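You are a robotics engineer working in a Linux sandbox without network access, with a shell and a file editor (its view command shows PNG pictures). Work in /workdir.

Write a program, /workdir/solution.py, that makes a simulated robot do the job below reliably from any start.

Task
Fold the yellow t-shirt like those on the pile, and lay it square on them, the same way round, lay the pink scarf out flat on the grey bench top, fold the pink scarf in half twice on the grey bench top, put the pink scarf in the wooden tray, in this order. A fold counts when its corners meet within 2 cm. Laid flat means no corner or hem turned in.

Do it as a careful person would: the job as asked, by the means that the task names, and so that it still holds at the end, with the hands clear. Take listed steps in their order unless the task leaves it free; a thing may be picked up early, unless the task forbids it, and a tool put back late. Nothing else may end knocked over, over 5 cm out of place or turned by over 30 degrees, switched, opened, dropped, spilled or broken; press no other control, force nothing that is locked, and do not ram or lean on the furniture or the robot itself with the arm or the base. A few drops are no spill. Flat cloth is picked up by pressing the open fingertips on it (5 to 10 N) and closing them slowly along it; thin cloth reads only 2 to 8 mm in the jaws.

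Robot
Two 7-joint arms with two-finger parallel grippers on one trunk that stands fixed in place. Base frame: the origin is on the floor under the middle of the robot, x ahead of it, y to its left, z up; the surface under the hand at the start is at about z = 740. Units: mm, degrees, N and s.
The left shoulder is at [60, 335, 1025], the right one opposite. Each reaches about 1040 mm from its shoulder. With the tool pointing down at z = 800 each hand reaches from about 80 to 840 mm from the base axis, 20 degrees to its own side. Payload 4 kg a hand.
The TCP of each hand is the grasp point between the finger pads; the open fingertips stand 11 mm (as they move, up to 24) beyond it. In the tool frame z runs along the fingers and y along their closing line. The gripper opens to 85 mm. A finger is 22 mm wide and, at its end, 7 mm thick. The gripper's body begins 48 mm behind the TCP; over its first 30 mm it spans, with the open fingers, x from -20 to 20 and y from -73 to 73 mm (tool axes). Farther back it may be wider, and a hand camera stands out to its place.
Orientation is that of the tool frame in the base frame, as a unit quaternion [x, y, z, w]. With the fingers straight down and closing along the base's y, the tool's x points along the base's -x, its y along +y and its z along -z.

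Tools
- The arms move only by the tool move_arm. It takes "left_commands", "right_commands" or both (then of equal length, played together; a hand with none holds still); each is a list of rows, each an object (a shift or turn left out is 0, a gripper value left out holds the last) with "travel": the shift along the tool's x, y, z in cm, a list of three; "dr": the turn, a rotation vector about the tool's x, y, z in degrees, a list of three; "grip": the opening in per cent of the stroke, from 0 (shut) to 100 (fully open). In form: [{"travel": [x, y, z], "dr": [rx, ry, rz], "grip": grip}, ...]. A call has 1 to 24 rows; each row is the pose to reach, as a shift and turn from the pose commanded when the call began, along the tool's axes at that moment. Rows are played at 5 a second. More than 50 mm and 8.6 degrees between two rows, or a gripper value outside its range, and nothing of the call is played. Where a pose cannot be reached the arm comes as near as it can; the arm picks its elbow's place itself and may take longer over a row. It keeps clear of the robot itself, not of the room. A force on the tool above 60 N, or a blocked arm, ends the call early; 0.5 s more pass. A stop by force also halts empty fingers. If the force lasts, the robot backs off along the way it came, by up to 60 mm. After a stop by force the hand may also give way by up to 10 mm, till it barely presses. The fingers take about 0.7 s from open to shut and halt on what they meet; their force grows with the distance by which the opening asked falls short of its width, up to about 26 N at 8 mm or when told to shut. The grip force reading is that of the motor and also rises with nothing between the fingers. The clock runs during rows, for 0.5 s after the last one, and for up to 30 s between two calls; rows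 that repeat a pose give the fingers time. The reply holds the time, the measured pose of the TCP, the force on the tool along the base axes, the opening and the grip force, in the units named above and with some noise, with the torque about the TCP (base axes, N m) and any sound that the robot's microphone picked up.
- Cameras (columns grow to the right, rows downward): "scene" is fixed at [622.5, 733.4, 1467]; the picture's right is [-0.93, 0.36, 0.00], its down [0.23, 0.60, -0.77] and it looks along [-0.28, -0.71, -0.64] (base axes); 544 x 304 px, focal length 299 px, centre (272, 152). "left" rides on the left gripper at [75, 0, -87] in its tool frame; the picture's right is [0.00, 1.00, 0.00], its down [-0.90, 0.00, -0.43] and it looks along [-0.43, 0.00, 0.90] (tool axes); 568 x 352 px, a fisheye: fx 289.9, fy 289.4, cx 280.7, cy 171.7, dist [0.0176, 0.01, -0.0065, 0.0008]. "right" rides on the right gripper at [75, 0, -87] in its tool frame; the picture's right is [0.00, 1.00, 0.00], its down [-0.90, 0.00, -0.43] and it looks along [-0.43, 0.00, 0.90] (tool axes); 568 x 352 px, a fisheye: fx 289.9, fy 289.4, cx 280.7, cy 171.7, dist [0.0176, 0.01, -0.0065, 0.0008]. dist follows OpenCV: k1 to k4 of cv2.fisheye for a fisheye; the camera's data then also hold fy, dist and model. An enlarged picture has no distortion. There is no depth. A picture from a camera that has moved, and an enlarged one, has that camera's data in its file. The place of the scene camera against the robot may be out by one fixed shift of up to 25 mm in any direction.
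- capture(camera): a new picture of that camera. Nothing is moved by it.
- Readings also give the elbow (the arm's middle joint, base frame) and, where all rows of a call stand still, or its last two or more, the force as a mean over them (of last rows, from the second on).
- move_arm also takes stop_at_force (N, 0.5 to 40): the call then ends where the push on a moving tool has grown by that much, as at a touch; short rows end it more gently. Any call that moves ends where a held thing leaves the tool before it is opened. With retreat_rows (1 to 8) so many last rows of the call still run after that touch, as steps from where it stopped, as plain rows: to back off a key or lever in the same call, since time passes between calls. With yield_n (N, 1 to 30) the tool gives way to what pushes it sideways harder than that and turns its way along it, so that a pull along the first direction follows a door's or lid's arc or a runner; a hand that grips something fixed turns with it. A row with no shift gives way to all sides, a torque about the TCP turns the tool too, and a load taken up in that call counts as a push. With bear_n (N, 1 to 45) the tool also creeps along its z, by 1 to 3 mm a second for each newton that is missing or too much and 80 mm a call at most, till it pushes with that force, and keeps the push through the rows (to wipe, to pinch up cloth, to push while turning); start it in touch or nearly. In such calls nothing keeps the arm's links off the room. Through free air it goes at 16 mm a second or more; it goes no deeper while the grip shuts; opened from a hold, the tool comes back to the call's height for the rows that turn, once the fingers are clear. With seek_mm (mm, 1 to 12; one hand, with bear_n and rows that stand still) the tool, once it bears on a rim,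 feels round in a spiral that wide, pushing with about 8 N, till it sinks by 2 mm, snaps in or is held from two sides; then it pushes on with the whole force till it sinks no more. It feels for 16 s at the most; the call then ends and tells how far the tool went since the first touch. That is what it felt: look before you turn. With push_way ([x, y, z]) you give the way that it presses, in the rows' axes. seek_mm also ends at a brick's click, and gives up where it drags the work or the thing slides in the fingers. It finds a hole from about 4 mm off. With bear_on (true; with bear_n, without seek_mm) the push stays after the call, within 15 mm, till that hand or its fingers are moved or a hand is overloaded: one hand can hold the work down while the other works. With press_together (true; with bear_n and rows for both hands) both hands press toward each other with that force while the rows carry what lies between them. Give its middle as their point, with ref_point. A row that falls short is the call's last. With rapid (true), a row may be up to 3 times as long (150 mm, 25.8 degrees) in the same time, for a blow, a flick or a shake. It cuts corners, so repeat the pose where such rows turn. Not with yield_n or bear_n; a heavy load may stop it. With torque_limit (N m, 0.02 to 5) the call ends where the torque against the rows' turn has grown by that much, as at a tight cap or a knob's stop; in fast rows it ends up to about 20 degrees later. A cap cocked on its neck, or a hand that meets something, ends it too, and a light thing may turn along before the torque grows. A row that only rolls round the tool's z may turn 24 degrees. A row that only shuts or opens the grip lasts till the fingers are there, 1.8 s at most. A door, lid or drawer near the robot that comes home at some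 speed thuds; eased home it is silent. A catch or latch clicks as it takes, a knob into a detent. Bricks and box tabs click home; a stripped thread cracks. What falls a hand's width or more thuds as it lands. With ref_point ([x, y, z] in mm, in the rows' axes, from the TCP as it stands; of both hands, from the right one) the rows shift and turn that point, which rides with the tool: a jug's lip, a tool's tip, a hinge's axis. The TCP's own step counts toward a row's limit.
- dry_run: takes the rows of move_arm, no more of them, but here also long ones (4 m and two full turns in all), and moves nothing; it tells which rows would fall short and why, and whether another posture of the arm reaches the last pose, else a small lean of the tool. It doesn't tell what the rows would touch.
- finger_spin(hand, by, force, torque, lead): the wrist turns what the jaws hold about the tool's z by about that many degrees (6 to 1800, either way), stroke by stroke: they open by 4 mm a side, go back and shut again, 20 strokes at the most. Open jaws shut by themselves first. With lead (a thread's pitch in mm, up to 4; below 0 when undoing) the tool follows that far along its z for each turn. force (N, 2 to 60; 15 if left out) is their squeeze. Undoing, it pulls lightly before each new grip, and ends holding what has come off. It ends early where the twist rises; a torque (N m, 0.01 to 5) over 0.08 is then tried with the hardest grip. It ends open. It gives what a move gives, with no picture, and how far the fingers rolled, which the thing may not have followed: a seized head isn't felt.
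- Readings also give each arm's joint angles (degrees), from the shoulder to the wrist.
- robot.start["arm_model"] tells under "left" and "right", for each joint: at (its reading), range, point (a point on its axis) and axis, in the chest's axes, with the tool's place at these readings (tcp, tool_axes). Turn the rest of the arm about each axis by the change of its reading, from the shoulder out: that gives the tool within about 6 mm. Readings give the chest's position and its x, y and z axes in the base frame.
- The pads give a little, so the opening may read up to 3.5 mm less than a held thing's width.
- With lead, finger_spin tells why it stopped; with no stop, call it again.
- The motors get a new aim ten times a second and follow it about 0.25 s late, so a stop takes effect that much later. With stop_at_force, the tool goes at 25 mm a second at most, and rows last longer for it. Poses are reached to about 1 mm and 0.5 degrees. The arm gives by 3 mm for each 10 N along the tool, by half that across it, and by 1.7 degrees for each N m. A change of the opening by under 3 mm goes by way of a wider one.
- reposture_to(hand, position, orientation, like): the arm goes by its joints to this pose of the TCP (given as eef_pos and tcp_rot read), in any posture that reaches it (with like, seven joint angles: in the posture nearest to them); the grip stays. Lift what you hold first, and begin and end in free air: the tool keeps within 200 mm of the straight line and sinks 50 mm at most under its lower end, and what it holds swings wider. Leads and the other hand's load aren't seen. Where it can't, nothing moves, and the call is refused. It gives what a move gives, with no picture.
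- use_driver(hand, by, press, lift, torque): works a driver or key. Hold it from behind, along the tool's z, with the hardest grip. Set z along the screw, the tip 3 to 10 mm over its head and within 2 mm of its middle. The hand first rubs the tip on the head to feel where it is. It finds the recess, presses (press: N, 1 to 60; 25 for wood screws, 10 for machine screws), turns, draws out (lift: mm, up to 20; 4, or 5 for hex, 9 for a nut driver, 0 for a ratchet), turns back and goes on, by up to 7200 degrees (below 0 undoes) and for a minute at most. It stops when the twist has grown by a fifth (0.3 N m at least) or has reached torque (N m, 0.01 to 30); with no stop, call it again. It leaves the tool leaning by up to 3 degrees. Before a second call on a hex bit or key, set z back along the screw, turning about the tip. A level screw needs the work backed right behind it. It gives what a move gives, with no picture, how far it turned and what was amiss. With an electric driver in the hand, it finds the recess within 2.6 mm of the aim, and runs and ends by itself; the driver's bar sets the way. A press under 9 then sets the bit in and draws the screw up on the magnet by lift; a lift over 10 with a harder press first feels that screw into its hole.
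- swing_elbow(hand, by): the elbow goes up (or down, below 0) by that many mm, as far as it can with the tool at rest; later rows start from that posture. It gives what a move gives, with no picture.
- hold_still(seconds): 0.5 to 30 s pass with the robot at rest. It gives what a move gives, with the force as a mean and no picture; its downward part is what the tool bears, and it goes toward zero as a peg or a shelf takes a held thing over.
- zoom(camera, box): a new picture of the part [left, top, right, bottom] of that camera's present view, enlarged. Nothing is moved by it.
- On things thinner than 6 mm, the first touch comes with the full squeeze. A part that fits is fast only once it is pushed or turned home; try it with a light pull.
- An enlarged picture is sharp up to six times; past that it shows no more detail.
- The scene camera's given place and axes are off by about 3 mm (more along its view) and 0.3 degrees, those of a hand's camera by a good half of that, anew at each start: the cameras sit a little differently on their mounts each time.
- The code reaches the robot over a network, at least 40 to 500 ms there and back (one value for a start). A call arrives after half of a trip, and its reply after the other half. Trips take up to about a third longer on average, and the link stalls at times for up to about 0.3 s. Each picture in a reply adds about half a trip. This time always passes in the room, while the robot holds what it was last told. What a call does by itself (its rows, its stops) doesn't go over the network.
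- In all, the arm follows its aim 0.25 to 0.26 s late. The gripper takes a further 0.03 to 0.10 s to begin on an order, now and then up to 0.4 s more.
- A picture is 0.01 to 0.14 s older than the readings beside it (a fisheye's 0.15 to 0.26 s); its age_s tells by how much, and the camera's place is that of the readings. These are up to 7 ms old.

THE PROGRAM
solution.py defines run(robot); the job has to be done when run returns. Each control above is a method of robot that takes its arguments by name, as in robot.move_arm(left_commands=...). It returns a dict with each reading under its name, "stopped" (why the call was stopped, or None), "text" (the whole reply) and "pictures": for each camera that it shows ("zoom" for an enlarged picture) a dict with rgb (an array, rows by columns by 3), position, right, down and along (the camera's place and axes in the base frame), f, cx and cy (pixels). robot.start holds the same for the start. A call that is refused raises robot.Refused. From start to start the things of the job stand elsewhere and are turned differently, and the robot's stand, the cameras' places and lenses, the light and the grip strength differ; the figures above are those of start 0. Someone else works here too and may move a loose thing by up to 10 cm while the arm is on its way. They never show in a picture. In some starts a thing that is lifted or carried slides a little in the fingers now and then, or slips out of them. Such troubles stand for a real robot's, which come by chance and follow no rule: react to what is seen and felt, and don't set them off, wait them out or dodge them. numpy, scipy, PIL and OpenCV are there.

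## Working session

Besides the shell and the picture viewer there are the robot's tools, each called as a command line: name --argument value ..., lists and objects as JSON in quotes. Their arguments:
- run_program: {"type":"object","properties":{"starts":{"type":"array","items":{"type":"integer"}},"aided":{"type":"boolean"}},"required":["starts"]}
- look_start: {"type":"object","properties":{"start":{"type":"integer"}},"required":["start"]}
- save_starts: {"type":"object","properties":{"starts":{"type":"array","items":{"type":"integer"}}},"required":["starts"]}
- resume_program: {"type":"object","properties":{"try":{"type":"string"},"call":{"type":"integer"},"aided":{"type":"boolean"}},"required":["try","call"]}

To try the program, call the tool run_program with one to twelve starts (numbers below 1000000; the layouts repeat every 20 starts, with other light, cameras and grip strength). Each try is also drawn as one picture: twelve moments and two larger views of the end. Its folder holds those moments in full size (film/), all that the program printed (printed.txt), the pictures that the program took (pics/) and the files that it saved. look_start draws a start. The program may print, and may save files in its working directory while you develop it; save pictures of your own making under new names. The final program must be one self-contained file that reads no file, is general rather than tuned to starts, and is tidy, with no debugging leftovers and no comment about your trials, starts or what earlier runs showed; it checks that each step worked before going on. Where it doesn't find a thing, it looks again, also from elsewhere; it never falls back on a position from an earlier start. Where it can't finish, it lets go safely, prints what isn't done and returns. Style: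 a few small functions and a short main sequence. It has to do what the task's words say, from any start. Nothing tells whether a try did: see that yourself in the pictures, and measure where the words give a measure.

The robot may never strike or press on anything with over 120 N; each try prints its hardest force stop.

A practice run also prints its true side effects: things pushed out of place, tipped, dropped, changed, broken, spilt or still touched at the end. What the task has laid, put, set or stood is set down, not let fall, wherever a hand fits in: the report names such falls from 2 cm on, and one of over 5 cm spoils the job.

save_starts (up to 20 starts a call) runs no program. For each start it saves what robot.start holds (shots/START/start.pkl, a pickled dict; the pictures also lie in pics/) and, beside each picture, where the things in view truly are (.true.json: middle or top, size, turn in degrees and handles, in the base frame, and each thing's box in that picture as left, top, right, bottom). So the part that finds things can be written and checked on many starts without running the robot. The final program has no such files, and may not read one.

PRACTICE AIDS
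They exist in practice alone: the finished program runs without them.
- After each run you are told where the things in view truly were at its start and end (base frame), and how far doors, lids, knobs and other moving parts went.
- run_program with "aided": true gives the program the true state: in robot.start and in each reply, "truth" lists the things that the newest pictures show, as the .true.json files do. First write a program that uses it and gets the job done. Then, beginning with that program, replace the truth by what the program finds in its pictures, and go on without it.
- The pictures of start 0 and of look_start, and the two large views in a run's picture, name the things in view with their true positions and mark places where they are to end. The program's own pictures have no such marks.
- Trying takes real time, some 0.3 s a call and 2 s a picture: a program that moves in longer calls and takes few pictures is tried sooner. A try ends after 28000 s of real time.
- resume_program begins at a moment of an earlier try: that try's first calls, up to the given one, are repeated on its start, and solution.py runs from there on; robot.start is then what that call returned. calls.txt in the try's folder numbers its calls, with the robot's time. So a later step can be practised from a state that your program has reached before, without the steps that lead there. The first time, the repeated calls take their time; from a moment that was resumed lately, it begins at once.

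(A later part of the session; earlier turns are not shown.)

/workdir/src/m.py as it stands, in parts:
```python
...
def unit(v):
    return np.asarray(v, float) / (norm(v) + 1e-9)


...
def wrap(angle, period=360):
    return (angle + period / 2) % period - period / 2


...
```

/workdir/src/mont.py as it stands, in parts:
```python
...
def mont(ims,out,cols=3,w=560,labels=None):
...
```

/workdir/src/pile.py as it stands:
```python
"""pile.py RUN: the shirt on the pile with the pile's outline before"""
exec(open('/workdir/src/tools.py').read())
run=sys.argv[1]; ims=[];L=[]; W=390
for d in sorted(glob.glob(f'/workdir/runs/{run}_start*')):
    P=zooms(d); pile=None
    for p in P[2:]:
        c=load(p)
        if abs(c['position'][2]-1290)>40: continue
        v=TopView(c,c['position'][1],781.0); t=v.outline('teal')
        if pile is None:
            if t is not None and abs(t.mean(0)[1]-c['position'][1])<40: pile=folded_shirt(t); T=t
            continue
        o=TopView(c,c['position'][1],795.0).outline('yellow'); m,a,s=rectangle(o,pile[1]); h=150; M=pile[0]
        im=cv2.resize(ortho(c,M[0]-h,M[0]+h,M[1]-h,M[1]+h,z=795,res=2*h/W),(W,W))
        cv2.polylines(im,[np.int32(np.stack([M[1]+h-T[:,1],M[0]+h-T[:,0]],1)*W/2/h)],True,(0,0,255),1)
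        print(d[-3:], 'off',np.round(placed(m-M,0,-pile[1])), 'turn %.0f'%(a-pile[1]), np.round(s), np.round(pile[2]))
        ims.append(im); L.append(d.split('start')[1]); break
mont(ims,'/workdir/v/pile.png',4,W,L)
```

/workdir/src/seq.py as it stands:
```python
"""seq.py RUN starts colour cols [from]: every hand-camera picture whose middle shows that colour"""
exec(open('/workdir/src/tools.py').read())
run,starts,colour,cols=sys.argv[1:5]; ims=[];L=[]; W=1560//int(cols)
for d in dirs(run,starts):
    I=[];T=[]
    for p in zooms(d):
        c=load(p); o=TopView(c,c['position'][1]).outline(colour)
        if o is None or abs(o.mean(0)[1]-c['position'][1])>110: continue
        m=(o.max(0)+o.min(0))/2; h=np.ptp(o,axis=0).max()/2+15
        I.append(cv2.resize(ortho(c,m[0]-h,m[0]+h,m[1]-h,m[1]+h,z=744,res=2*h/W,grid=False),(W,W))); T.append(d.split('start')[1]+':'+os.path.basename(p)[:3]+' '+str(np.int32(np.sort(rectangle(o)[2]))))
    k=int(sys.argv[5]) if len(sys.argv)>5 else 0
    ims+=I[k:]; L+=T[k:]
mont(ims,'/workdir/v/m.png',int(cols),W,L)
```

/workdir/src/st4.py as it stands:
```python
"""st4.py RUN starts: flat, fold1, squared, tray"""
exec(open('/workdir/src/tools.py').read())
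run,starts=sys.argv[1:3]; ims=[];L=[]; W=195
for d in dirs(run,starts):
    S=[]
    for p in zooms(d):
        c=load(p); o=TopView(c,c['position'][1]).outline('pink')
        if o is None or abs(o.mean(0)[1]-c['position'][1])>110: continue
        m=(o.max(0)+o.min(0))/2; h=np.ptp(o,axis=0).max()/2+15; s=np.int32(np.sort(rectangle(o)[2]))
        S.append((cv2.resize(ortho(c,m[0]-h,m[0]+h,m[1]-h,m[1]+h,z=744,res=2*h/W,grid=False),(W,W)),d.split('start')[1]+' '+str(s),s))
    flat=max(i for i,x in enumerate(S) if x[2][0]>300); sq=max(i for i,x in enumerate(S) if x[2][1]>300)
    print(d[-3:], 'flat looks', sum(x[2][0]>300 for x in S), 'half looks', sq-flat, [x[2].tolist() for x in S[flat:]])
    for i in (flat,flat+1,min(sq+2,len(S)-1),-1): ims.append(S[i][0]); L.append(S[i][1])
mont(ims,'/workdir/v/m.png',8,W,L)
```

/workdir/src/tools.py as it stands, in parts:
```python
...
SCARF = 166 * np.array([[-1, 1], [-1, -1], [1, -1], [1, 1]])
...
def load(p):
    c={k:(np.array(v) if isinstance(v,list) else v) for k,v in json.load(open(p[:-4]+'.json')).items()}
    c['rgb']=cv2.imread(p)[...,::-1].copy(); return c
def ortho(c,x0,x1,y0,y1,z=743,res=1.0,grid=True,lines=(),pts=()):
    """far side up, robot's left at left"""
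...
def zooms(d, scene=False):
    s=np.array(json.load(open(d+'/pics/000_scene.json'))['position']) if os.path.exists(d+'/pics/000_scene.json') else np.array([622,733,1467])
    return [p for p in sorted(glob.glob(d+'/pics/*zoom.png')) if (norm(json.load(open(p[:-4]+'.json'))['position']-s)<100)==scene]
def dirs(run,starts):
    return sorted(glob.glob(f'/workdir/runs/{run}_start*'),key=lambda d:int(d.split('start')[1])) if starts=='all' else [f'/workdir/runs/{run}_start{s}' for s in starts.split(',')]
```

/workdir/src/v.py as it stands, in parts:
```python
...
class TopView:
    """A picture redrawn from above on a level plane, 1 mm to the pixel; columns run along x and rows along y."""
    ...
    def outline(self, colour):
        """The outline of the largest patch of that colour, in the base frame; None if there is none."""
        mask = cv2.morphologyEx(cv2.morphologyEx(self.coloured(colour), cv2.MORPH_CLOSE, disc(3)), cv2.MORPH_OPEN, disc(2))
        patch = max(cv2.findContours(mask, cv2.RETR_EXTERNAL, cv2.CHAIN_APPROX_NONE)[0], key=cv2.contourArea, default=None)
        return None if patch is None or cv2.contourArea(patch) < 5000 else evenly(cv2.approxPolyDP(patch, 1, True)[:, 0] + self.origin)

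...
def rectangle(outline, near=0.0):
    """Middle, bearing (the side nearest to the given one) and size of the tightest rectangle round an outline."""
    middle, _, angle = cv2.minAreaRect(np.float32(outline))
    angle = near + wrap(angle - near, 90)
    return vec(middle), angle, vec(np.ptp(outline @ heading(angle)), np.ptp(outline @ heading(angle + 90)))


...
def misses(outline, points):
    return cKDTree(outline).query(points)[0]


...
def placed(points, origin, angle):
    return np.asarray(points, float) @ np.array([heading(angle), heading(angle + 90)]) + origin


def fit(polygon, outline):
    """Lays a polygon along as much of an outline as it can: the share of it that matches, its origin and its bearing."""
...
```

run_program --starts '[283,284,285,286,287,289,290,291,302,308,316,319]'

```text
start 283: the program ran to its end; ended at 878 s after 405 calls; force stops 0; side effects: none; picture: runs/066_start283/film.png
truly, at the start (base frame, mm): yellow t-shirt middle [622.0, -576.0, 774.0], its own corners (two of the hem, then the upper outer ends) [[559.0, -574.0, 742.0], [615.0, -574.0, 741.0], [656.0, -672.0, 741.0], [568.0, -494.0, 741.0]], the middle of its top edge [706.0, -592.0, 745.0], 20% lying open; pink scarf middle [643.0, 284.0, 757.0], its own corners [[676.0, 250.0, 741.0], [706.0, 364.0, 741.0], [545.0, 371.0, 741.0], [535.0, 169.0, 741.0]], 37% lying open; grey bench top top [598.0, -160.0, 740.0], turned 90.0 degrees; wooden tray top [363.0, 240.0, 746.0], turned -90.0 degrees; wooden tray middle [363.0, 240.0, 754.0], turned -90.0 degrees
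truly, at the end (base frame, mm): yellow t-shirt middle [360.0, -619.0, 795.0], its own corners (two of the hem, then the upper outer ends) [[456.0, -587.0, 787.0], [456.0, -668.0, 793.0], [418.0, -601.0, 793.0], [403.0, -677.0, 805.0]], the middle of its top edge [470.0, -622.0, 785.0], 26% lying open; pink scarf middle [685.0, -142.0, 755.0], its own corners [[608.0, -92.0, 774.0], [682.0, -159.0, 741.0], [684.0, -230.0, 741.0], [602.0, -165.0, 751.0]], 20% lying open; grey bench top top [598.0, -160.0, 740.0], turned 90.0 degrees; wooden tray top [363.0, 240.0, 746.0], turned -90.0 degrees
Not done: lay the scarf flat and fold it twice; put the folded scarf in the tray (the arms could not carry the cloth all the way).

start 284: the program ran to its end; ended at 370 s after 170 calls; force stops 0; side effects: none; picture: runs/066_start284/film.png
truly, at the start (base frame, mm): yellow t-shirt middle [622.0, -576.0, 774.0], its own corners (two of the hem, then the upper outer ends) [[559.0, -574.0, 742.0], [615.0, -574.0, 741.0], [656.0, -672.0, 741.0], [568.0, -494.0, 741.0]], the middle of its top edge [706.0, -592.0, 745.0], 20% lying open; pink scarf middle [643.0, 284.0, 757.0], its own corners [[676.0, 250.0, 741.0], [706.0, 364.0, 741.0], [545.0, 371.0, 741.0], [535.0, 169.0, 741.0]], 37% lying open; grey bench top top [598.0, -160.0, 740.0], turned 90.0 degrees; wooden tray top [363.0, 240.0, 746.0], turned -90.0 degrees; wooden tray middle [363.0, 240.0, 754.0], turned -90.0 degrees; folded teal t-shirt middle [358.0, -587.0, 771.0], turned -97.0 degrees; folded green t-shirt middle [368.0, -591.0, 750.0], turned -100.0 degrees
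truly, at the end (base frame, mm): yellow t-shirt middle [346.0, -592.0, 794.0], its own corners (two of the hem, then the upper outer ends) [[452.0, -572.0, 792.0], [438.0, -647.0, 792.0], [413.0, -571.0, 797.0], [384.0, -649.0, 805.0]], the middle of its top edge [451.0, -613.0, 790.0], 27% lying open; pink scarf middle [364.0, 236.0, 748.0], its own corners [[433.0, 147.0, 748.0], [433.0, 148.0, 749.0], [434.0, 151.0, 747.0], [431.0, 148.0, 747.0]], 26% lying open; grey bench top top [598.0, -160.0, 740.0], turned 90.0 degrees; wooden tray top [363.0, 240.0, 746.0], turned -90.0 degrees; wooden tray middle [363.0, 240.0, 754.0], turned -90.0 degrees

start 285: the program ran to its end; ended at 415 s after 164 calls; force stops 0; side effects: none; picture: runs/066_start285/film.png
truly, at the start (base frame, mm): yellow t-shirt middle [622.0, -576.0, 774.0], its own corners (two of the hem, then the upper outer ends) [[559.0, -574.0, 742.0], [615.0, -574.0, 741.0], [656.0, -672.0, 741.0], [568.0, -494.0, 741.0]], the middle of its top edge [706.0, -592.0, 745.0], 20% lying open; pink scarf middle [643.0, 284.0, 757.0], its own corners [[676.0, 250.0, 741.0], [706.0, 364.0, 741.0], [545.0, 371.0, 741.0], [535.0, 169.0, 741.0]], 37% lying open; grey bench top top [598.0, -160.0, 740.0], turned 90.0 degrees; wooden tray top [363.0, 240.0, 746.0], turned -90.0 degrees; wooden tray middle [363.0, 240.0, 754.0], turned -90.0 degrees; folded teal t-shirt middle [369.0, -613.0, 771.0], turned -105.0 degrees; folded green t-shirt middle [379.0, -612.0, 750.0], turned -108.0 degrees
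truly, at the end (base frame, mm): yellow t-shirt middle [354.0, -611.0, 796.0], its own corners (two of the hem, then the upper outer ends) [[467.0, -595.0, 790.0], [433.0, -710.0, 799.0], [413.0, -586.0, 795.0], [386.0, -660.0, 812.0]], the middle of its top edge [461.0, -629.0, 792.0], 27% lying open; pink scarf middle [361.0, 238.0, 749.0], its own corners [[398.0, 153.0, 749.0], [431.0, 150.0, 752.0], [433.0, 151.0, 755.0], [434.0, 154.0, 747.0]], 26% lying open; grey bench top top [598.0, -160.0, 740.0], turned 90.0 degrees; wooden tray top [363.0, 240.0, 746.0], turned -90.0 degrees; wooden tray middle [363.0, 240.0, 754.0], turned -90.0 degrees

start 286: the program ran to its end; ended at 351 s after 149 calls; force stops 0; side effects: none; picture: runs/066_start286/film.png
truly, at the start (base frame, mm): yellow t-shirt middle [621.0, -576.0, 774.0], its own corners (two of the hem, then the upper outer ends) [[559.0, -574.0, 742.0], [615.0, -575.0, 741.0], [656.0, -672.0, 741.0], [567.0, -494.0, 741.0]], the middle of its top edge [706.0, -592.0, 745.0], 20% lying open; pink scarf middle [643.0, 284.0, 757.0], its own corners [[676.0, 250.0, 741.0], [706.0, 363.0, 741.0], [545.0, 371.0, 741.0], [535.0, 169.0, 741.0]], 37% lying open; grey bench top top [598.0, -160.0, 740.0], turned 90.0 degrees; wooden tray top [363.0, 240.0, 746.0], turned -90.0 degrees; wooden tray middle [363.0, 240.0, 754.0], turned -90.0 degrees
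truly, at the end (base frame, mm): yellow t-shirt middle [361.0, -592.0, 798.0], its own corners (two of the hem, then the upper outer ends) [[451.0, -538.0, 789.0], [459.0, -602.0, 794.0], [414.0, -552.0, 802.0], [424.0, -637.0, 814.0]], the middle of its top edge [467.0, -581.0, 787.0], 25% lying open; pink scarf middle [367.0, 245.0, 748.0], its own corners [[439.0, 158.0, 748.0], [439.0, 158.0, 750.0], [435.0, 161.0, 747.0], [434.0, 159.0, 747.0]], 26% lying open; grey bench top top [598.0, -160.0, 740.0], turned 90.0 degrees; wooden tray top [363.0, 240.0, 746.0], turned -90.0 degrees; wooden tray middle [363.0, 240.0, 754.0], turned -90.0 degrees

start 287: the program ran to its end; ended at 391 s after 162 calls; force stops 0; side effects: none; picture: runs/066_start287/film.png
truly, at the start (base frame, mm): yellow t-shirt middle [622.0, -576.0, 774.0], its own corners (two of the hem, then the upper outer ends) [[559.0, -574.0, 742.0], [615.0, -574.0, 741.0], [656.0, -672.0, 741.0], [568.0, -494.0, 741.0]], the middle of its top edge [706.0, -592.0, 745.0], 20% lying open; pink scarf middle [643.0, 284.0, 757.0], its own corners [[676.0, 250.0, 741.0], [706.0, 364.0, 741.0], [545.0, 371.0, 741.0], [535.0, 169.0, 741.0]], 37% lying open; grey bench top top [598.0, -160.0, 740.0], turned 90.0 degrees; wooden tray top [363.0, 240.0, 746.0], turned -90.0 degrees; wooden tray middle [363.0, 240.0, 754.0], turned -90.0 degrees; folded teal t-shirt middle [374.0, -578.0, 771.0], turned -79.0 degrees
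truly, at the end (base frame, mm): yellow t-shirt middle [367.0, -575.0, 796.0], its own corners (two of the hem, then the upper outer ends) [[453.0, -513.0, 787.0], [467.0, -591.0, 791.0], [426.0, -578.0, 794.0], [423.0, -624.0, 806.0]], the middle of its top edge [468.0, -540.0, 783.0], 25% lying open; pink scarf middle [362.0, 239.0, 749.0], its own corners [[426.0, 147.0, 748.0], [425.0, 146.0, 749.0], [426.0, 146.0, 755.0], [430.0, 150.0, 747.0]], 26% lying open; grey bench top top [598.0, -160.0, 740.0], turned 90.0 degrees; wooden tray top [363.0, 240.0, 746.0], turned -90.0 degrees; wooden tray middle [363.0, 240.0, 754.0], turned -90.0 degrees

start 289: the program ran to its end; ended at 393 s after 182 calls; force stops 0; side effects: none; picture: runs/066_start289/film.png
truly, at the start (base frame, mm): yellow t-shirt middle [621.0, -576.0, 774.0], its own corners (two of the hem, then the upper outer ends) [[559.0, -574.0, 742.0], [615.0, -575.0, 741.0], [656.0, -672.0, 741.0], [567.0, -494.0, 741.0]], the middle of its top edge [706.0, -592.0, 745.0], 20% lying open; pink scarf middle [643.0, 284.0, 757.0], its own corners [[676.0, 250.0, 741.0], [706.0, 363.0, 741.0], [545.0, 371.0, 741.0], [535.0, 169.0, 741.0]], 37% lying open; grey bench top top [598.0, -160.0, 740.0], turned 90.0 degrees; wooden tray top [363.0, 240.0, 746.0], turned -90.0 degrees; wooden tray middle [363.0, 240.0, 754.0], turned -90.0 degrees
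truly, at the end (base frame, mm): yellow t-shirt middle [370.0, -563.0, 797.0], its own corners (two of the hem, then the upper outer ends) [[467.0, -524.0, 791.0], [437.0, -640.0, 790.0], [433.0, -595.0, 788.0], [436.0, -587.0, 803.0]], the middle of its top edge [483.0, -565.0, 783.0], 28% lying open; pink scarf middle [359.0, 239.0, 749.0], its own corners [[414.0, 141.0, 749.0], [418.0, 141.0, 749.0], [419.0, 150.0, 750.0], [426.0, 156.0, 747.0]], 26% lying open; grey bench top top [598.0, -160.0, 740.0], turned 90.0 degrees; wooden tray top [363.0, 240.0, 746.0], turned -90.0 degrees; wooden tray middle [363.0, 240.0, 754.0], turned -90.0 degrees

start 290: the program ran to its end; ended at 412 s after 182 calls; force stops 0; side effects: none; picture: runs/066_start290/film.png
truly, at the start (base frame, mm): yellow t-shirt middle [622.0, -576.0, 774.0], its own corners (two of the hem, then the upper outer ends) [[559.0, -574.0, 742.0], [615.0, -574.0, 741.0], [656.0, -672.0, 741.0], [568.0, -494.0, 741.0]], the middle of its top edge [706.0, -592.0, 745.0], 20% lying open; pink scarf middle [643.0, 284.0, 757.0], its own corners [[676.0, 250.0, 741.0], [706.0, 364.0, 741.0], [545.0, 371.0, 741.0], [535.0, 169.0, 741.0]], 37% lying open; grey bench top top [598.0, -160.0, 740.0], turned 90.0 degrees; wooden tray top [363.0, 240.0, 746.0], turned -90.0 degrees; wooden tray middle [363.0, 240.0, 754.0], turned -90.0 degrees; folded teal t-shirt middle [349.0, -574.0, 771.0], turned -94.0 degrees; folded green t-shirt middle [359.0, -575.0, 750.0], turned -97.0 degrees
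truly, at the end (base frame, mm): yellow t-shirt middle [339.0, -574.0, 796.0], its own corners (two of the hem, then the upper outer ends) [[439.0, -529.0, 792.0], [433.0, -622.0, 797.0], [388.0, -540.0, 795.0], [392.0, -629.0, 813.0]], the middle of its top edge [449.0, -588.0, 788.0], 27% lying open; pink scarf middle [366.0, 238.0, 749.0], its own corners [[438.0, 154.0, 747.0], [430.0, 145.0, 747.0], [432.0, 146.0, 748.0], [432.0, 148.0, 752.0]], 26% lying open; grey bench top top [598.0, -160.0, 740.0], turned 90.0 degrees; wooden tray top [363.0, 240.0, 746.0], turned -90.0 degrees; wooden tray middle [363.0, 240.0, 754.0], turned -90.0 degrees

start 291: the program ran to its end; ended at 1255 s after 602 calls; force stops 0; side effects: none; picture: runs/066_start291/film.png
truly, at the start (base frame, mm): yellow t-shirt middle [622.0, -576.0, 774.0], its own corners (two of the hem, then the upper outer ends) [[559.0, -574.0, 742.0], [615.0, -574.0, 741.0], [656.0, -672.0, 741.0], [568.0, -494.0, 741.0]], the middle of its top edge [706.0, -592.0, 745.0], 20% lying open; pink scarf middle [643.0, 284.0, 757.0], its own corners [[676.0, 250.0, 741.0], [706.0, 364.0, 741.0], [545.0, 371.0, 741.0], [535.0, 169.0, 741.0]], 37% lying open; grey bench top top [598.0, -160.0, 740.0], turned 90.0 degrees; wooden tray top [363.0, 240.0, 746.0], turned -90.0 degrees; wooden tray middle [363.0, 240.0, 754.0], turned -90.0 degrees
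truly, at the end (base frame, mm): yellow t-shirt middle [360.0, -628.0, 796.0], its own corners (two of the hem, then the upper outer ends) [[447.0, -557.0, 786.0], [458.0, -641.0, 793.0], [419.0, -614.0, 791.0], [409.0, -681.0, 807.0]], the middle of its top edge [464.0, -596.0, 785.0], 26% lying open; pink scarf middle [556.0, -160.0, 741.0], its own corners [[608.0, -385.0, 742.0], [783.0, -104.0, 742.0], [497.0, 69.0, 742.0], [361.0, -214.0, 741.0]], 98% lying open; grey bench top top [598.0, -160.0, 740.0], turned 90.0 degrees; wooden tray top [363.0, 240.0, 746.0], turned -90.0 degrees; folded teal t-shirt middle [365.0, -619.0, 771.0], turned -79.0 degrees; folded green t-shirt middle [376.0, -607.0, 750.0], turned -82.0 degrees; wooden tray middle [363.0, 240.0, 754.0], turned -90.0 degrees
Not done: lay the scarf flat and fold it twice; put the folded scarf in the tray (the scarf does not lie flat).

start 302: the program ran to its end; ended at 1024 s after 424 calls; force stops 0; side effects: none; picture: runs/066_start302/film.png
truly, at the start (base frame, mm): yellow t-shirt middle [615.0, -684.0, 774.0], its own corners (two of the hem, then the upper outer ends) [[677.0, -685.0, 742.0], [622.0, -685.0, 741.0], [580.0, -587.0, 741.0], [669.0, -765.0, 741.0]], the middle of its top edge [530.0, -668.0, 745.0], 20% lying open; pink scarf middle [643.0, 184.0, 757.0], its own corners [[676.0, 150.0, 741.0], [706.0, 264.0, 741.0], [545.0, 271.0, 741.0], [535.0, 69.0, 741.0]], 37% lying open; grey bench top top [598.0, -260.0, 740.0], turned 90.0 degrees; wooden tray top [364.0, 122.0, 746.0], turned -90.0 degrees; wooden tray middle [364.0, 122.0, 754.0], turned -90.0 degrees
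truly, at the end (base frame, mm): yellow t-shirt middle [357.0, -695.0, 796.0], its own corners (two of the hem, then the upper outer ends) [[443.0, -648.0, 783.0], [451.0, -731.0, 790.0], [428.0, -660.0, 795.0], [412.0, -734.0, 802.0]], the middle of its top edge [461.0, -670.0, 784.0], 27% lying open; pink scarf middle [362.0, 113.0, 749.0], its own corners [[430.0, 24.0, 749.0], [428.0, 21.0, 750.0], [427.0, 25.0, 756.0], [431.0, 28.0, 747.0]], 26% lying open; grey bench top top [598.0, -260.0, 740.0], turned 90.0 degrees; wooden tray top [364.0, 122.0, 746.0], turned -90.0 degrees; wooden tray middle [364.0, 122.0, 754.0], turned -90.0 degrees

start 308: the program ran to its end; ended at 398 s after 164 calls; force stops 0; side effects: none; picture: runs/066_start308/film.png
truly, at the start (base frame, mm): yellow t-shirt middle [615.0, -284.0, 774.0], its own corners (two of the hem, then the upper outer ends) [[677.0, -286.0, 742.0], [621.0, -285.0, 741.0], [580.0, -188.0, 741.0], [669.0, -366.0, 741.0]], the middle of its top edge [530.0, -268.0, 745.0], 20% lying open; pink scarf middle [643.0, 584.0, 757.0], its own corners [[676.0, 550.0, 741.0], [706.0, 663.0, 741.0], [545.0, 671.0, 741.0], [535.0, 469.0, 741.0]], 37% lying open; grey bench top top [598.0, 140.0, 740.0], turned 90.0 degrees; wooden tray top [361.0, 516.0, 746.0], turned -89.0 degrees; wooden tray middle [361.0, 516.0, 754.0], turned -89.0 degrees; folded teal t-shirt middle [367.0, -264.0, 771.0], turned -101.0 degrees; folded green t-shirt middle [377.0, -267.0, 750.0], turned -103.0 degrees
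truly, at the end (base frame, mm): yellow t-shirt middle [366.0, -257.0, 794.0], its own corners (two of the hem, then the upper outer ends) [[480.0, -209.0, 787.0], [455.0, -332.0, 791.0], [417.0, -219.0, 799.0], [411.0, -311.0, 791.0]], the middle of its top edge [471.0, -290.0, 783.0], 28% lying open; pink scarf middle [367.0, 511.0, 749.0], its own corners [[307.0, 418.0, 752.0], [307.0, 416.0, 749.0], [307.0, 416.0, 748.0], [299.0, 426.0, 747.0]], 27% lying open; grey bench top top [598.0, 140.0, 740.0], turned 90.0 degrees; wooden tray top [361.0, 516.0, 746.0], turned -89.0 degrees; wooden tray middle [361.0, 516.0, 754.0], turned -89.0 degrees; folded teal t-shirt middle [367.0, -264.0, 771.0], turned -101.0 degrees; folded green t-shirt middle [377.0, -267.0, 750.0], turned -103.0 degrees

start 316: the program ran to its end; ended at 382 s after 178 calls; force stops 0; side effects: none; picture: runs/066_start316/film.png
truly, at the start (base frame, mm): yellow t-shirt middle [622.0, -476.0, 774.0], its own corners (two of the hem, then the upper outer ends) [[559.0, -474.0, 742.0], [615.0, -474.0, 741.0], [656.0, -572.0, 741.0], [567.0, -394.0, 741.0]], the middle of its top edge [706.0, -492.0, 745.0], 20% lying open; pink scarf middle [643.0, 384.0, 757.0], its own corners [[676.0, 350.0, 741.0], [706.0, 464.0, 741.0], [545.0, 471.0, 741.0], [535.0, 269.0, 741.0]], 37% lying open; grey bench top top [598.0, -60.0, 740.0], turned 90.0 degrees; wooden tray top [361.0, 345.0, 746.0], turned -87.0 degrees; wooden tray middle [361.0, 345.0, 754.0], turned -87.0 degrees; folded teal t-shirt middle [371.0, -436.0, 771.0], turned -101.0 degrees; folded green t-shirt middle [381.0, -438.0, 750.0], turned -104.0 degrees
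truly, at the end (base frame, mm): yellow t-shirt middle [359.0, -420.0, 794.0], its own corners (two of the hem, then the upper outer ends) [[458.0, -399.0, 788.0], [447.0, -496.0, 787.0], [418.0, -370.0, 801.0], [411.0, -462.0, 794.0]], the middle of its top edge [468.0, -417.0, 783.0], 28% lying open; pink scarf middle [363.0, 341.0, 748.0], its own corners [[436.0, 255.0, 748.0], [437.0, 256.0, 749.0], [438.0, 258.0, 747.0], [435.0, 256.0, 747.0]], 26% lying open; grey bench top top [598.0, -60.0, 740.0], turned 90.0 degrees; wooden tray top [361.0, 345.0, 746.0], turned -87.0 degrees; wooden tray middle [361.0, 345.0, 754.0], turned -87.0 degrees; folded teal t-shirt middle [371.0, -436.0, 771.0], turned -101.0 degrees; folded green t-shirt middle [381.0, -438.0, 750.0], turned -104.0 degrees

start 319: the program ran to its end; ended at 341 s after 154 calls; force stops 0; side effects: none; picture: runs/066_start319/film.png
truly, at the start (base frame, mm): yellow t-shirt middle [622.0, -476.0, 774.0], its own corners (two of the hem, then the upper outer ends) [[559.0, -474.0, 742.0], [615.0, -474.0, 741.0], [656.0, -572.0, 741.0], [567.0, -394.0, 741.0]], the middle of its top edge [706.0, -492.0, 745.0], 20% lying open; pink scarf middle [643.0, 384.0, 757.0], its own corners [[676.0, 350.0, 741.0], [706.0, 464.0, 741.0], [545.0, 471.0, 741.0], [535.0, 269.0, 741.0]], 37% lying open; grey bench top top [598.0, -60.0, 740.0], turned 90.0 degrees; wooden tray top [363.0, 339.0, 746.0], turned -92.0 degrees; wooden tray middle [363.0, 339.0, 754.0], turned -92.0 degrees
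truly, at the end (base frame, mm): yellow t-shirt middle [356.0, -484.0, 794.0], its own corners (two of the hem, then the upper outer ends) [[436.0, -425.0, 795.0], [473.0, -537.0, 792.0], [383.0, -415.0, 798.0], [423.0, -480.0, 789.0]], the middle of its top edge [465.0, -481.0, 785.0], 28% lying open; pink scarf middle [368.0, 339.0, 748.0], its own corners [[438.0, 251.0, 749.0], [438.0, 251.0, 750.0], [438.0, 254.0, 747.0], [438.0, 251.0, 748.0]], 26% lying open; grey bench top top [598.0, -60.0, 740.0], turned 90.0 degrees; wooden tray top [363.0, 339.0, 746.0], turned -92.0 degrees; wooden tray middle [363.0, 339.0, 754.0], turned -92.0 degrees
```

```bash
cd /workdir; grep . runs/066_start*/printed.txt; python3 src/pile.py 066; python3 src/st4.py 066 all
```

```text
runs/066_start283/printed.txt:Not done: lay the scarf flat and fold it twice; put the folded scarf in the tray (the arms could not carry the cloth all the way).
runs/066_start291/printed.txt:Not done: lay the scarf flat and fold it twice; put the folded scarf in the tray (the scarf does not lie flat).
283 off [-1. -7.] turn 1 [228. 187.] [216. 176.]
284 off [-7. -8.] turn -0 [228. 194.] [217. 177.]
285 off [-9. -3.] turn 3 [228. 201.] [218. 178.]
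286 off [-1. -9.] turn 0 [224. 182.] [216. 177.]
287 off [-2.  8.] turn 2 [226. 184.] [218. 177.]
289 off [-4. -4.] turn -2 [230. 202.] [216. 176.]
290 off [-4. -3.] turn 3 [226. 194.] [215. 177.]
291 off [236. 494.] turn -36 [400. 147.] [216. 175.]
302 off [-2.  1.] turn 3 [226. 194.] [216. 175.]
308 off [1. 9.] turn -1 [227. 202.] [216. 177.]
316 off [-9. 10.] turn 11 [225. 201.] [215. 176.]
319 off [-4. -2.] turn -3 [223. 212.] [216. 176.]
283 flat looks 13 half looks 0 [[330, 338], [163, 203]]
284 flat looks 1 half looks 1 [[332, 335], [169, 338], [172, 174], [171, 172], [171, 172], [171, 171], [174, 175]]
285 flat looks 2 half looks 1 [[335, 338], [171, 340], [169, 171], [169, 169], [169, 169], [170, 174], [168, 169], [168, 169], [171, 172]]
286 flat looks 1 half looks 1 [[331, 335], [169, 338], [171, 172], [170, 172], [171, 171], [169, 170], [172, 174]]
287 flat looks 2 half looks 1 [[334, 339], [171, 339], [170, 172], [169, 171], [169, 171], [170, 171], [174, 177]]
289 flat looks 2 half looks 2 [[333, 336], [169, 337], [175, 333], [171, 175], [171, 172], [172, 173], [171, 172], [176, 180]]
290 flat looks 3 half looks 1 [[335, 336], [170, 338], [173, 176], [169, 173], [170, 174], [172, 172], [175, 177]]
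291 flat looks 23 half looks 0 [[332, 334]]Traceback (most recent call last):
  File "/workdir/src/st4.py", line 13, in <module>
    for i in (flat,flat+1,min(sq+2,len(S)-1),-1): ims.append(S[i][0]); L.append(S[i][1])
                                                             ~^^^
IndexError: list index out of range
```

```bash
cd /workdir
python3 src/seq.py 066 291 pink 8; cp v/m.png v/a.png; python3 src/seq.py 066 283,302 pink 8
```

```text
(no output)
```

View /workdir/v/a.png

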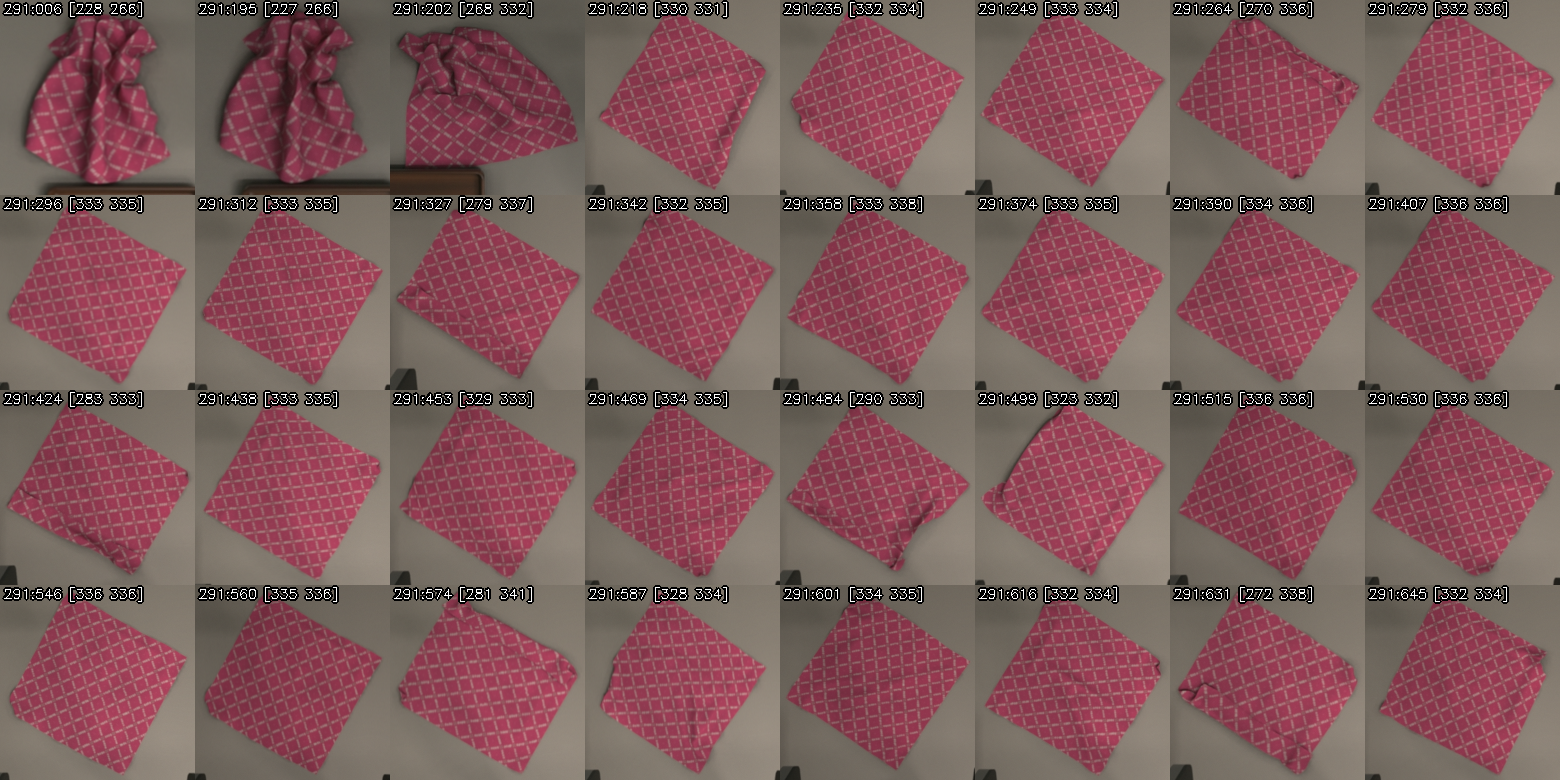

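View /workdir/v/m.png

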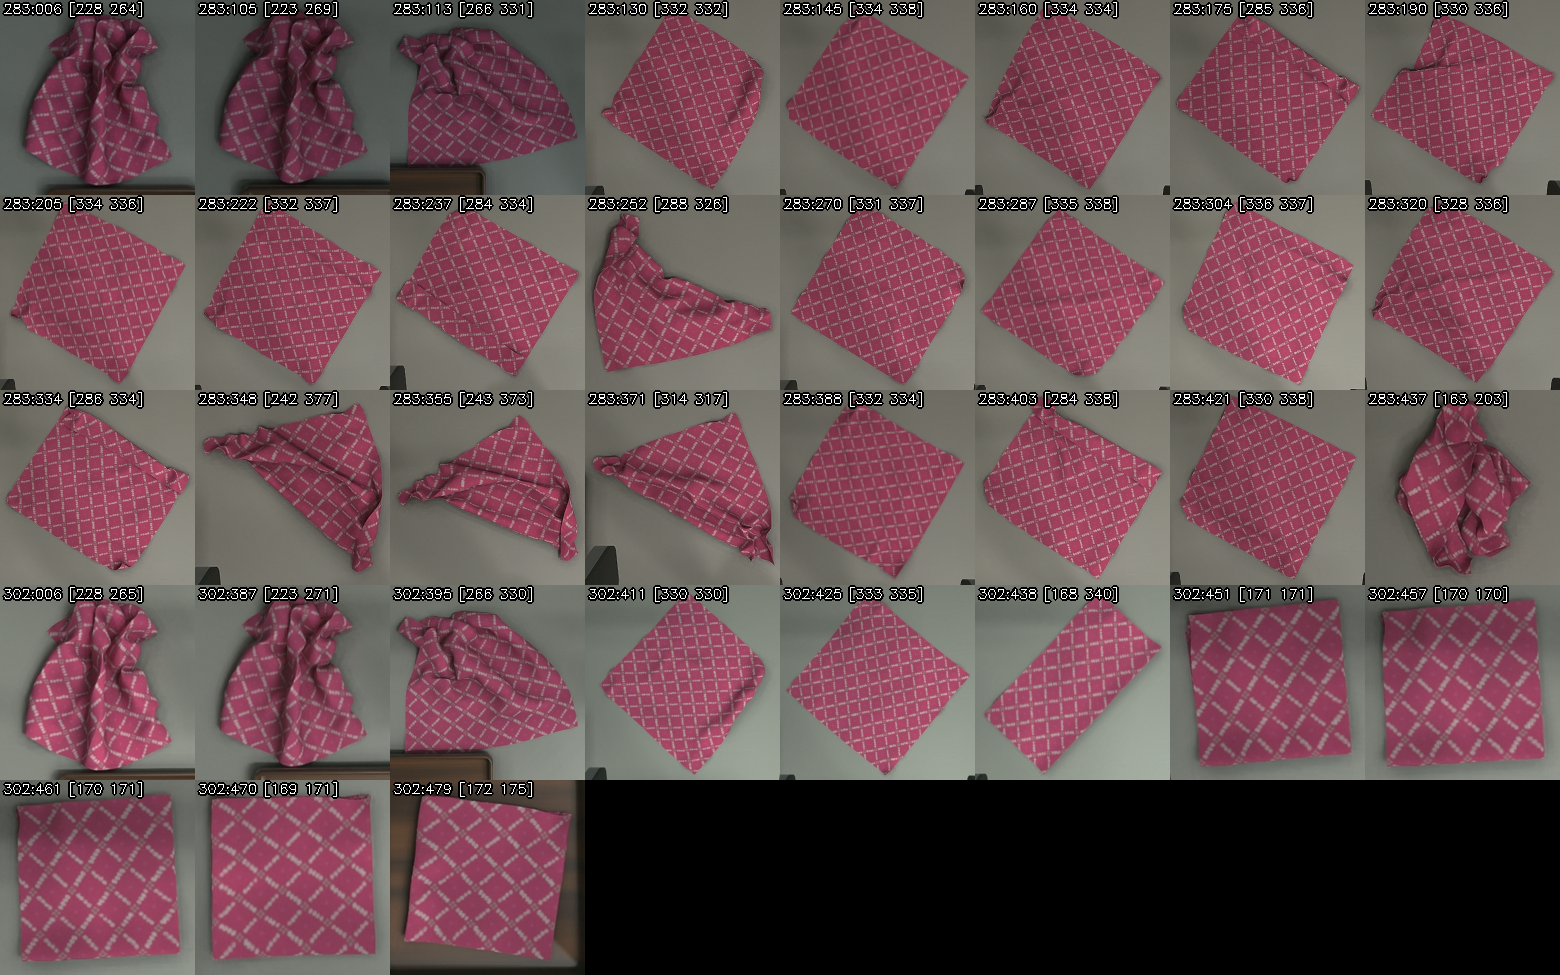

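```bash
cd /workdir; for d in runs/03[0-5]_start* runs/04[12]_start* runs/05[06]_start* runs/061_start*; do n=$(awk '/>> fold1/{exit} /^flat/{c++} END{print c}' $d/log.txt); [ "${n:-0}" -gt 3 ] && echo "$d $(awk '/>> fold1/{exit} /pic/{p=$2} /^flat/{printf "%s:%s ", p, $3}' $d/log.txt | cut -d' ' -f2-10)"; done; python3 src/seq.py 066 285 pink 5 -9; cp v/m.png v/a.png; cat > src/tk.py <<'E'
"""tk.py RUN starts [n]: worst corners after each lay"""
exec(open('/workdir/src/tools.py').read())
run,starts=sys.argv[1:3]; ims=[];L=[]; W=195
for d in dirs(run,starts):
    n=0
    for p in zooms(d):
        c=load(p); o=TopView(c,c['position'][1]).outline('pink')
        if o is None or abs(o.mean(0)[1]-c['position'][1])>110 or min(rectangle(o)[2])<269: continue
        n+=1
        if n>int(sys.argv[3]): break
        s,m,a=fit(SCARF,o); Q=placed(SCARF,m,-30+wrap(a+30,90))
        for i,(q,e) in enumerate(zip(Q,misses(o,Q))):
            if e<11.5 or e>45: continue
            x=q+22*unit(m-q); h=45
            ims.append(cv2.resize(ortho(c,x[0]-h,x[0]+h,x[1]-h,x[1]+h,z=743,res=2*h/W,grid=False),(W,W))); L.append(d[-3:]+' lay%d c%d %d'%(n,i,round(e)))
mont(ims,'/workdir/v/m.png',8,W,L)
E
python3 src/tk.py 066 283,291 8
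```

```text
runs/030_start60 28:[10,6,31,6] 41:[13,9,5,8] 55:[9,9,3,12] 69:[32,3,9,7] 
runs/031_start102 28:[7,8,52,8] 42:[4,3,3,14] 56:[4,4,5,6] 
runs/031_start94 28:[6,7,53,4] 45:[10,6,6,14] 59:[4,9,14,5] 74:[11,9,12,2] 
runs/031_start96 27:[7,7,51,5] 43:[8,6,33,4] 58:[3,18,8,1] 75:[25,10,3,2] 91:[22,12,3,5] 106:[24,10,3,4] 121:[25,10,4,5] 135:[25,11,3,6] 149:[23,11,3,3]
runs/031_start97 28:[8,3,49,5] 42:[3,4,43,5] 56:[5,1,3,4] 
runs/031_start98 27:[7,10,53,6] 41:[32,3,2,9] 55:[16,8,9,7] 69:[6,2,8,3] 
runs/033_start108 29:[2,9,52,4] 45:[1,1,27,0] 60:[1,4,4,26] 75:[16,1,68,54] 
runs/033_start109 28:[8,8,50,5] 43:[50,3,3,4] 57:[15,7,5,4] 72:[52,51,2,4] 87:[7,5,2,7] 
runs/033_start113 28:[11,6,52,5] 45:[15,3,6,49] 59:[22,5,11,6] 73:[6,2,64,75] 87:[8,3,8,10] 
runs/033_start116 30:[8,6,52,5] 47:[15,4,8,6] 62:[18,6,6,6] 78:[5,5,60,72] 93:[2,8,1,11] 
runs/034_start123 28:[8,8,50,7] 44:[48,5,1,8] 58:[10,2,9,5] 
runs/035_start137 29:[8,12,53,5] 44:[6,36,4,3] 59:[49,7,3,36] 72:[1,2,62,54] 85:[1,4,3,7] 
runs/041_start144 27:[8,6,50,3] 42:[38,2,2,32] 57:[3,26,7,7] 72:[46,49,6,2] 86:[9,6,5,11] 
runs/041_start145 26:[7,8,53,8] 41:[33,4,2,6] 55:[1,11,7,6] 
runs/041_start152 27:[9,5,44,6] 42:[15,5,4,6] 57:[6,3,9,3] 
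runs/041_start162 27:[8,8,54,7] 42:[6,5,5,14] 57:[6,4,10,4] 
runs/042_start171 101:[8,11,52,5] 117:[9,48,6,4] 133:[50,6,3,4] 148:[3,5,47,55] 162:[3,10,5,10] 
runs/042_start179 101:[9,6,36,7] 115:[7,2,15,3] 129:[3,1,9,2] 
runs/050_start181 28:[7,30,51,5] 43:[14,4,1,12] 57:[29,5,10,16] 71:[66,66,1,2] 85:[2,11,65,71] 100:[3,13,2,6] 114:[5,16,7,6] 128:[5,4,66,72] 142:[3,12,73,87]
runs/050_start183 28:[8,7,51,6] 44:[36,3,5,13] 58:[8,5,19,16] 71:[4,7,60,53] 87:[12,3,7,4] 
runs/050_start185 27:[12,9,52,8] 41:[28,5,4,6] 55:[2,1,7,3] 
runs/050_start189 27:[14,7,7,8] 42:[13,5,7,9] 57:[5,5,9,10] 70:[4,4,51,60] 84:[8,9,9,10] 
runs/050_start196 28:[7,2,53,3] 46:[31,2,4,1] 60:[9,10,6,5] 
runs/056_start240 26:[9,11,52,9] 43:[24,5,3,13] 58:[2,2,8,8] 
runs/056_start249 29:[29,5,48,9] 42:[43,4,5,10] 56:[6,4,6,7] 
runs/056_start250 28:[10,11,59,6] 43:[33,3,6,6] 57:[3,5,8,29] 70:[18,3,66,50] 84:[12,9,16,6] 100:[8,10,2,5] 
runs/061_start261 26:[6,4,50,6] 41:[5,3,14,2] 55:[8,1,9,5] 
```

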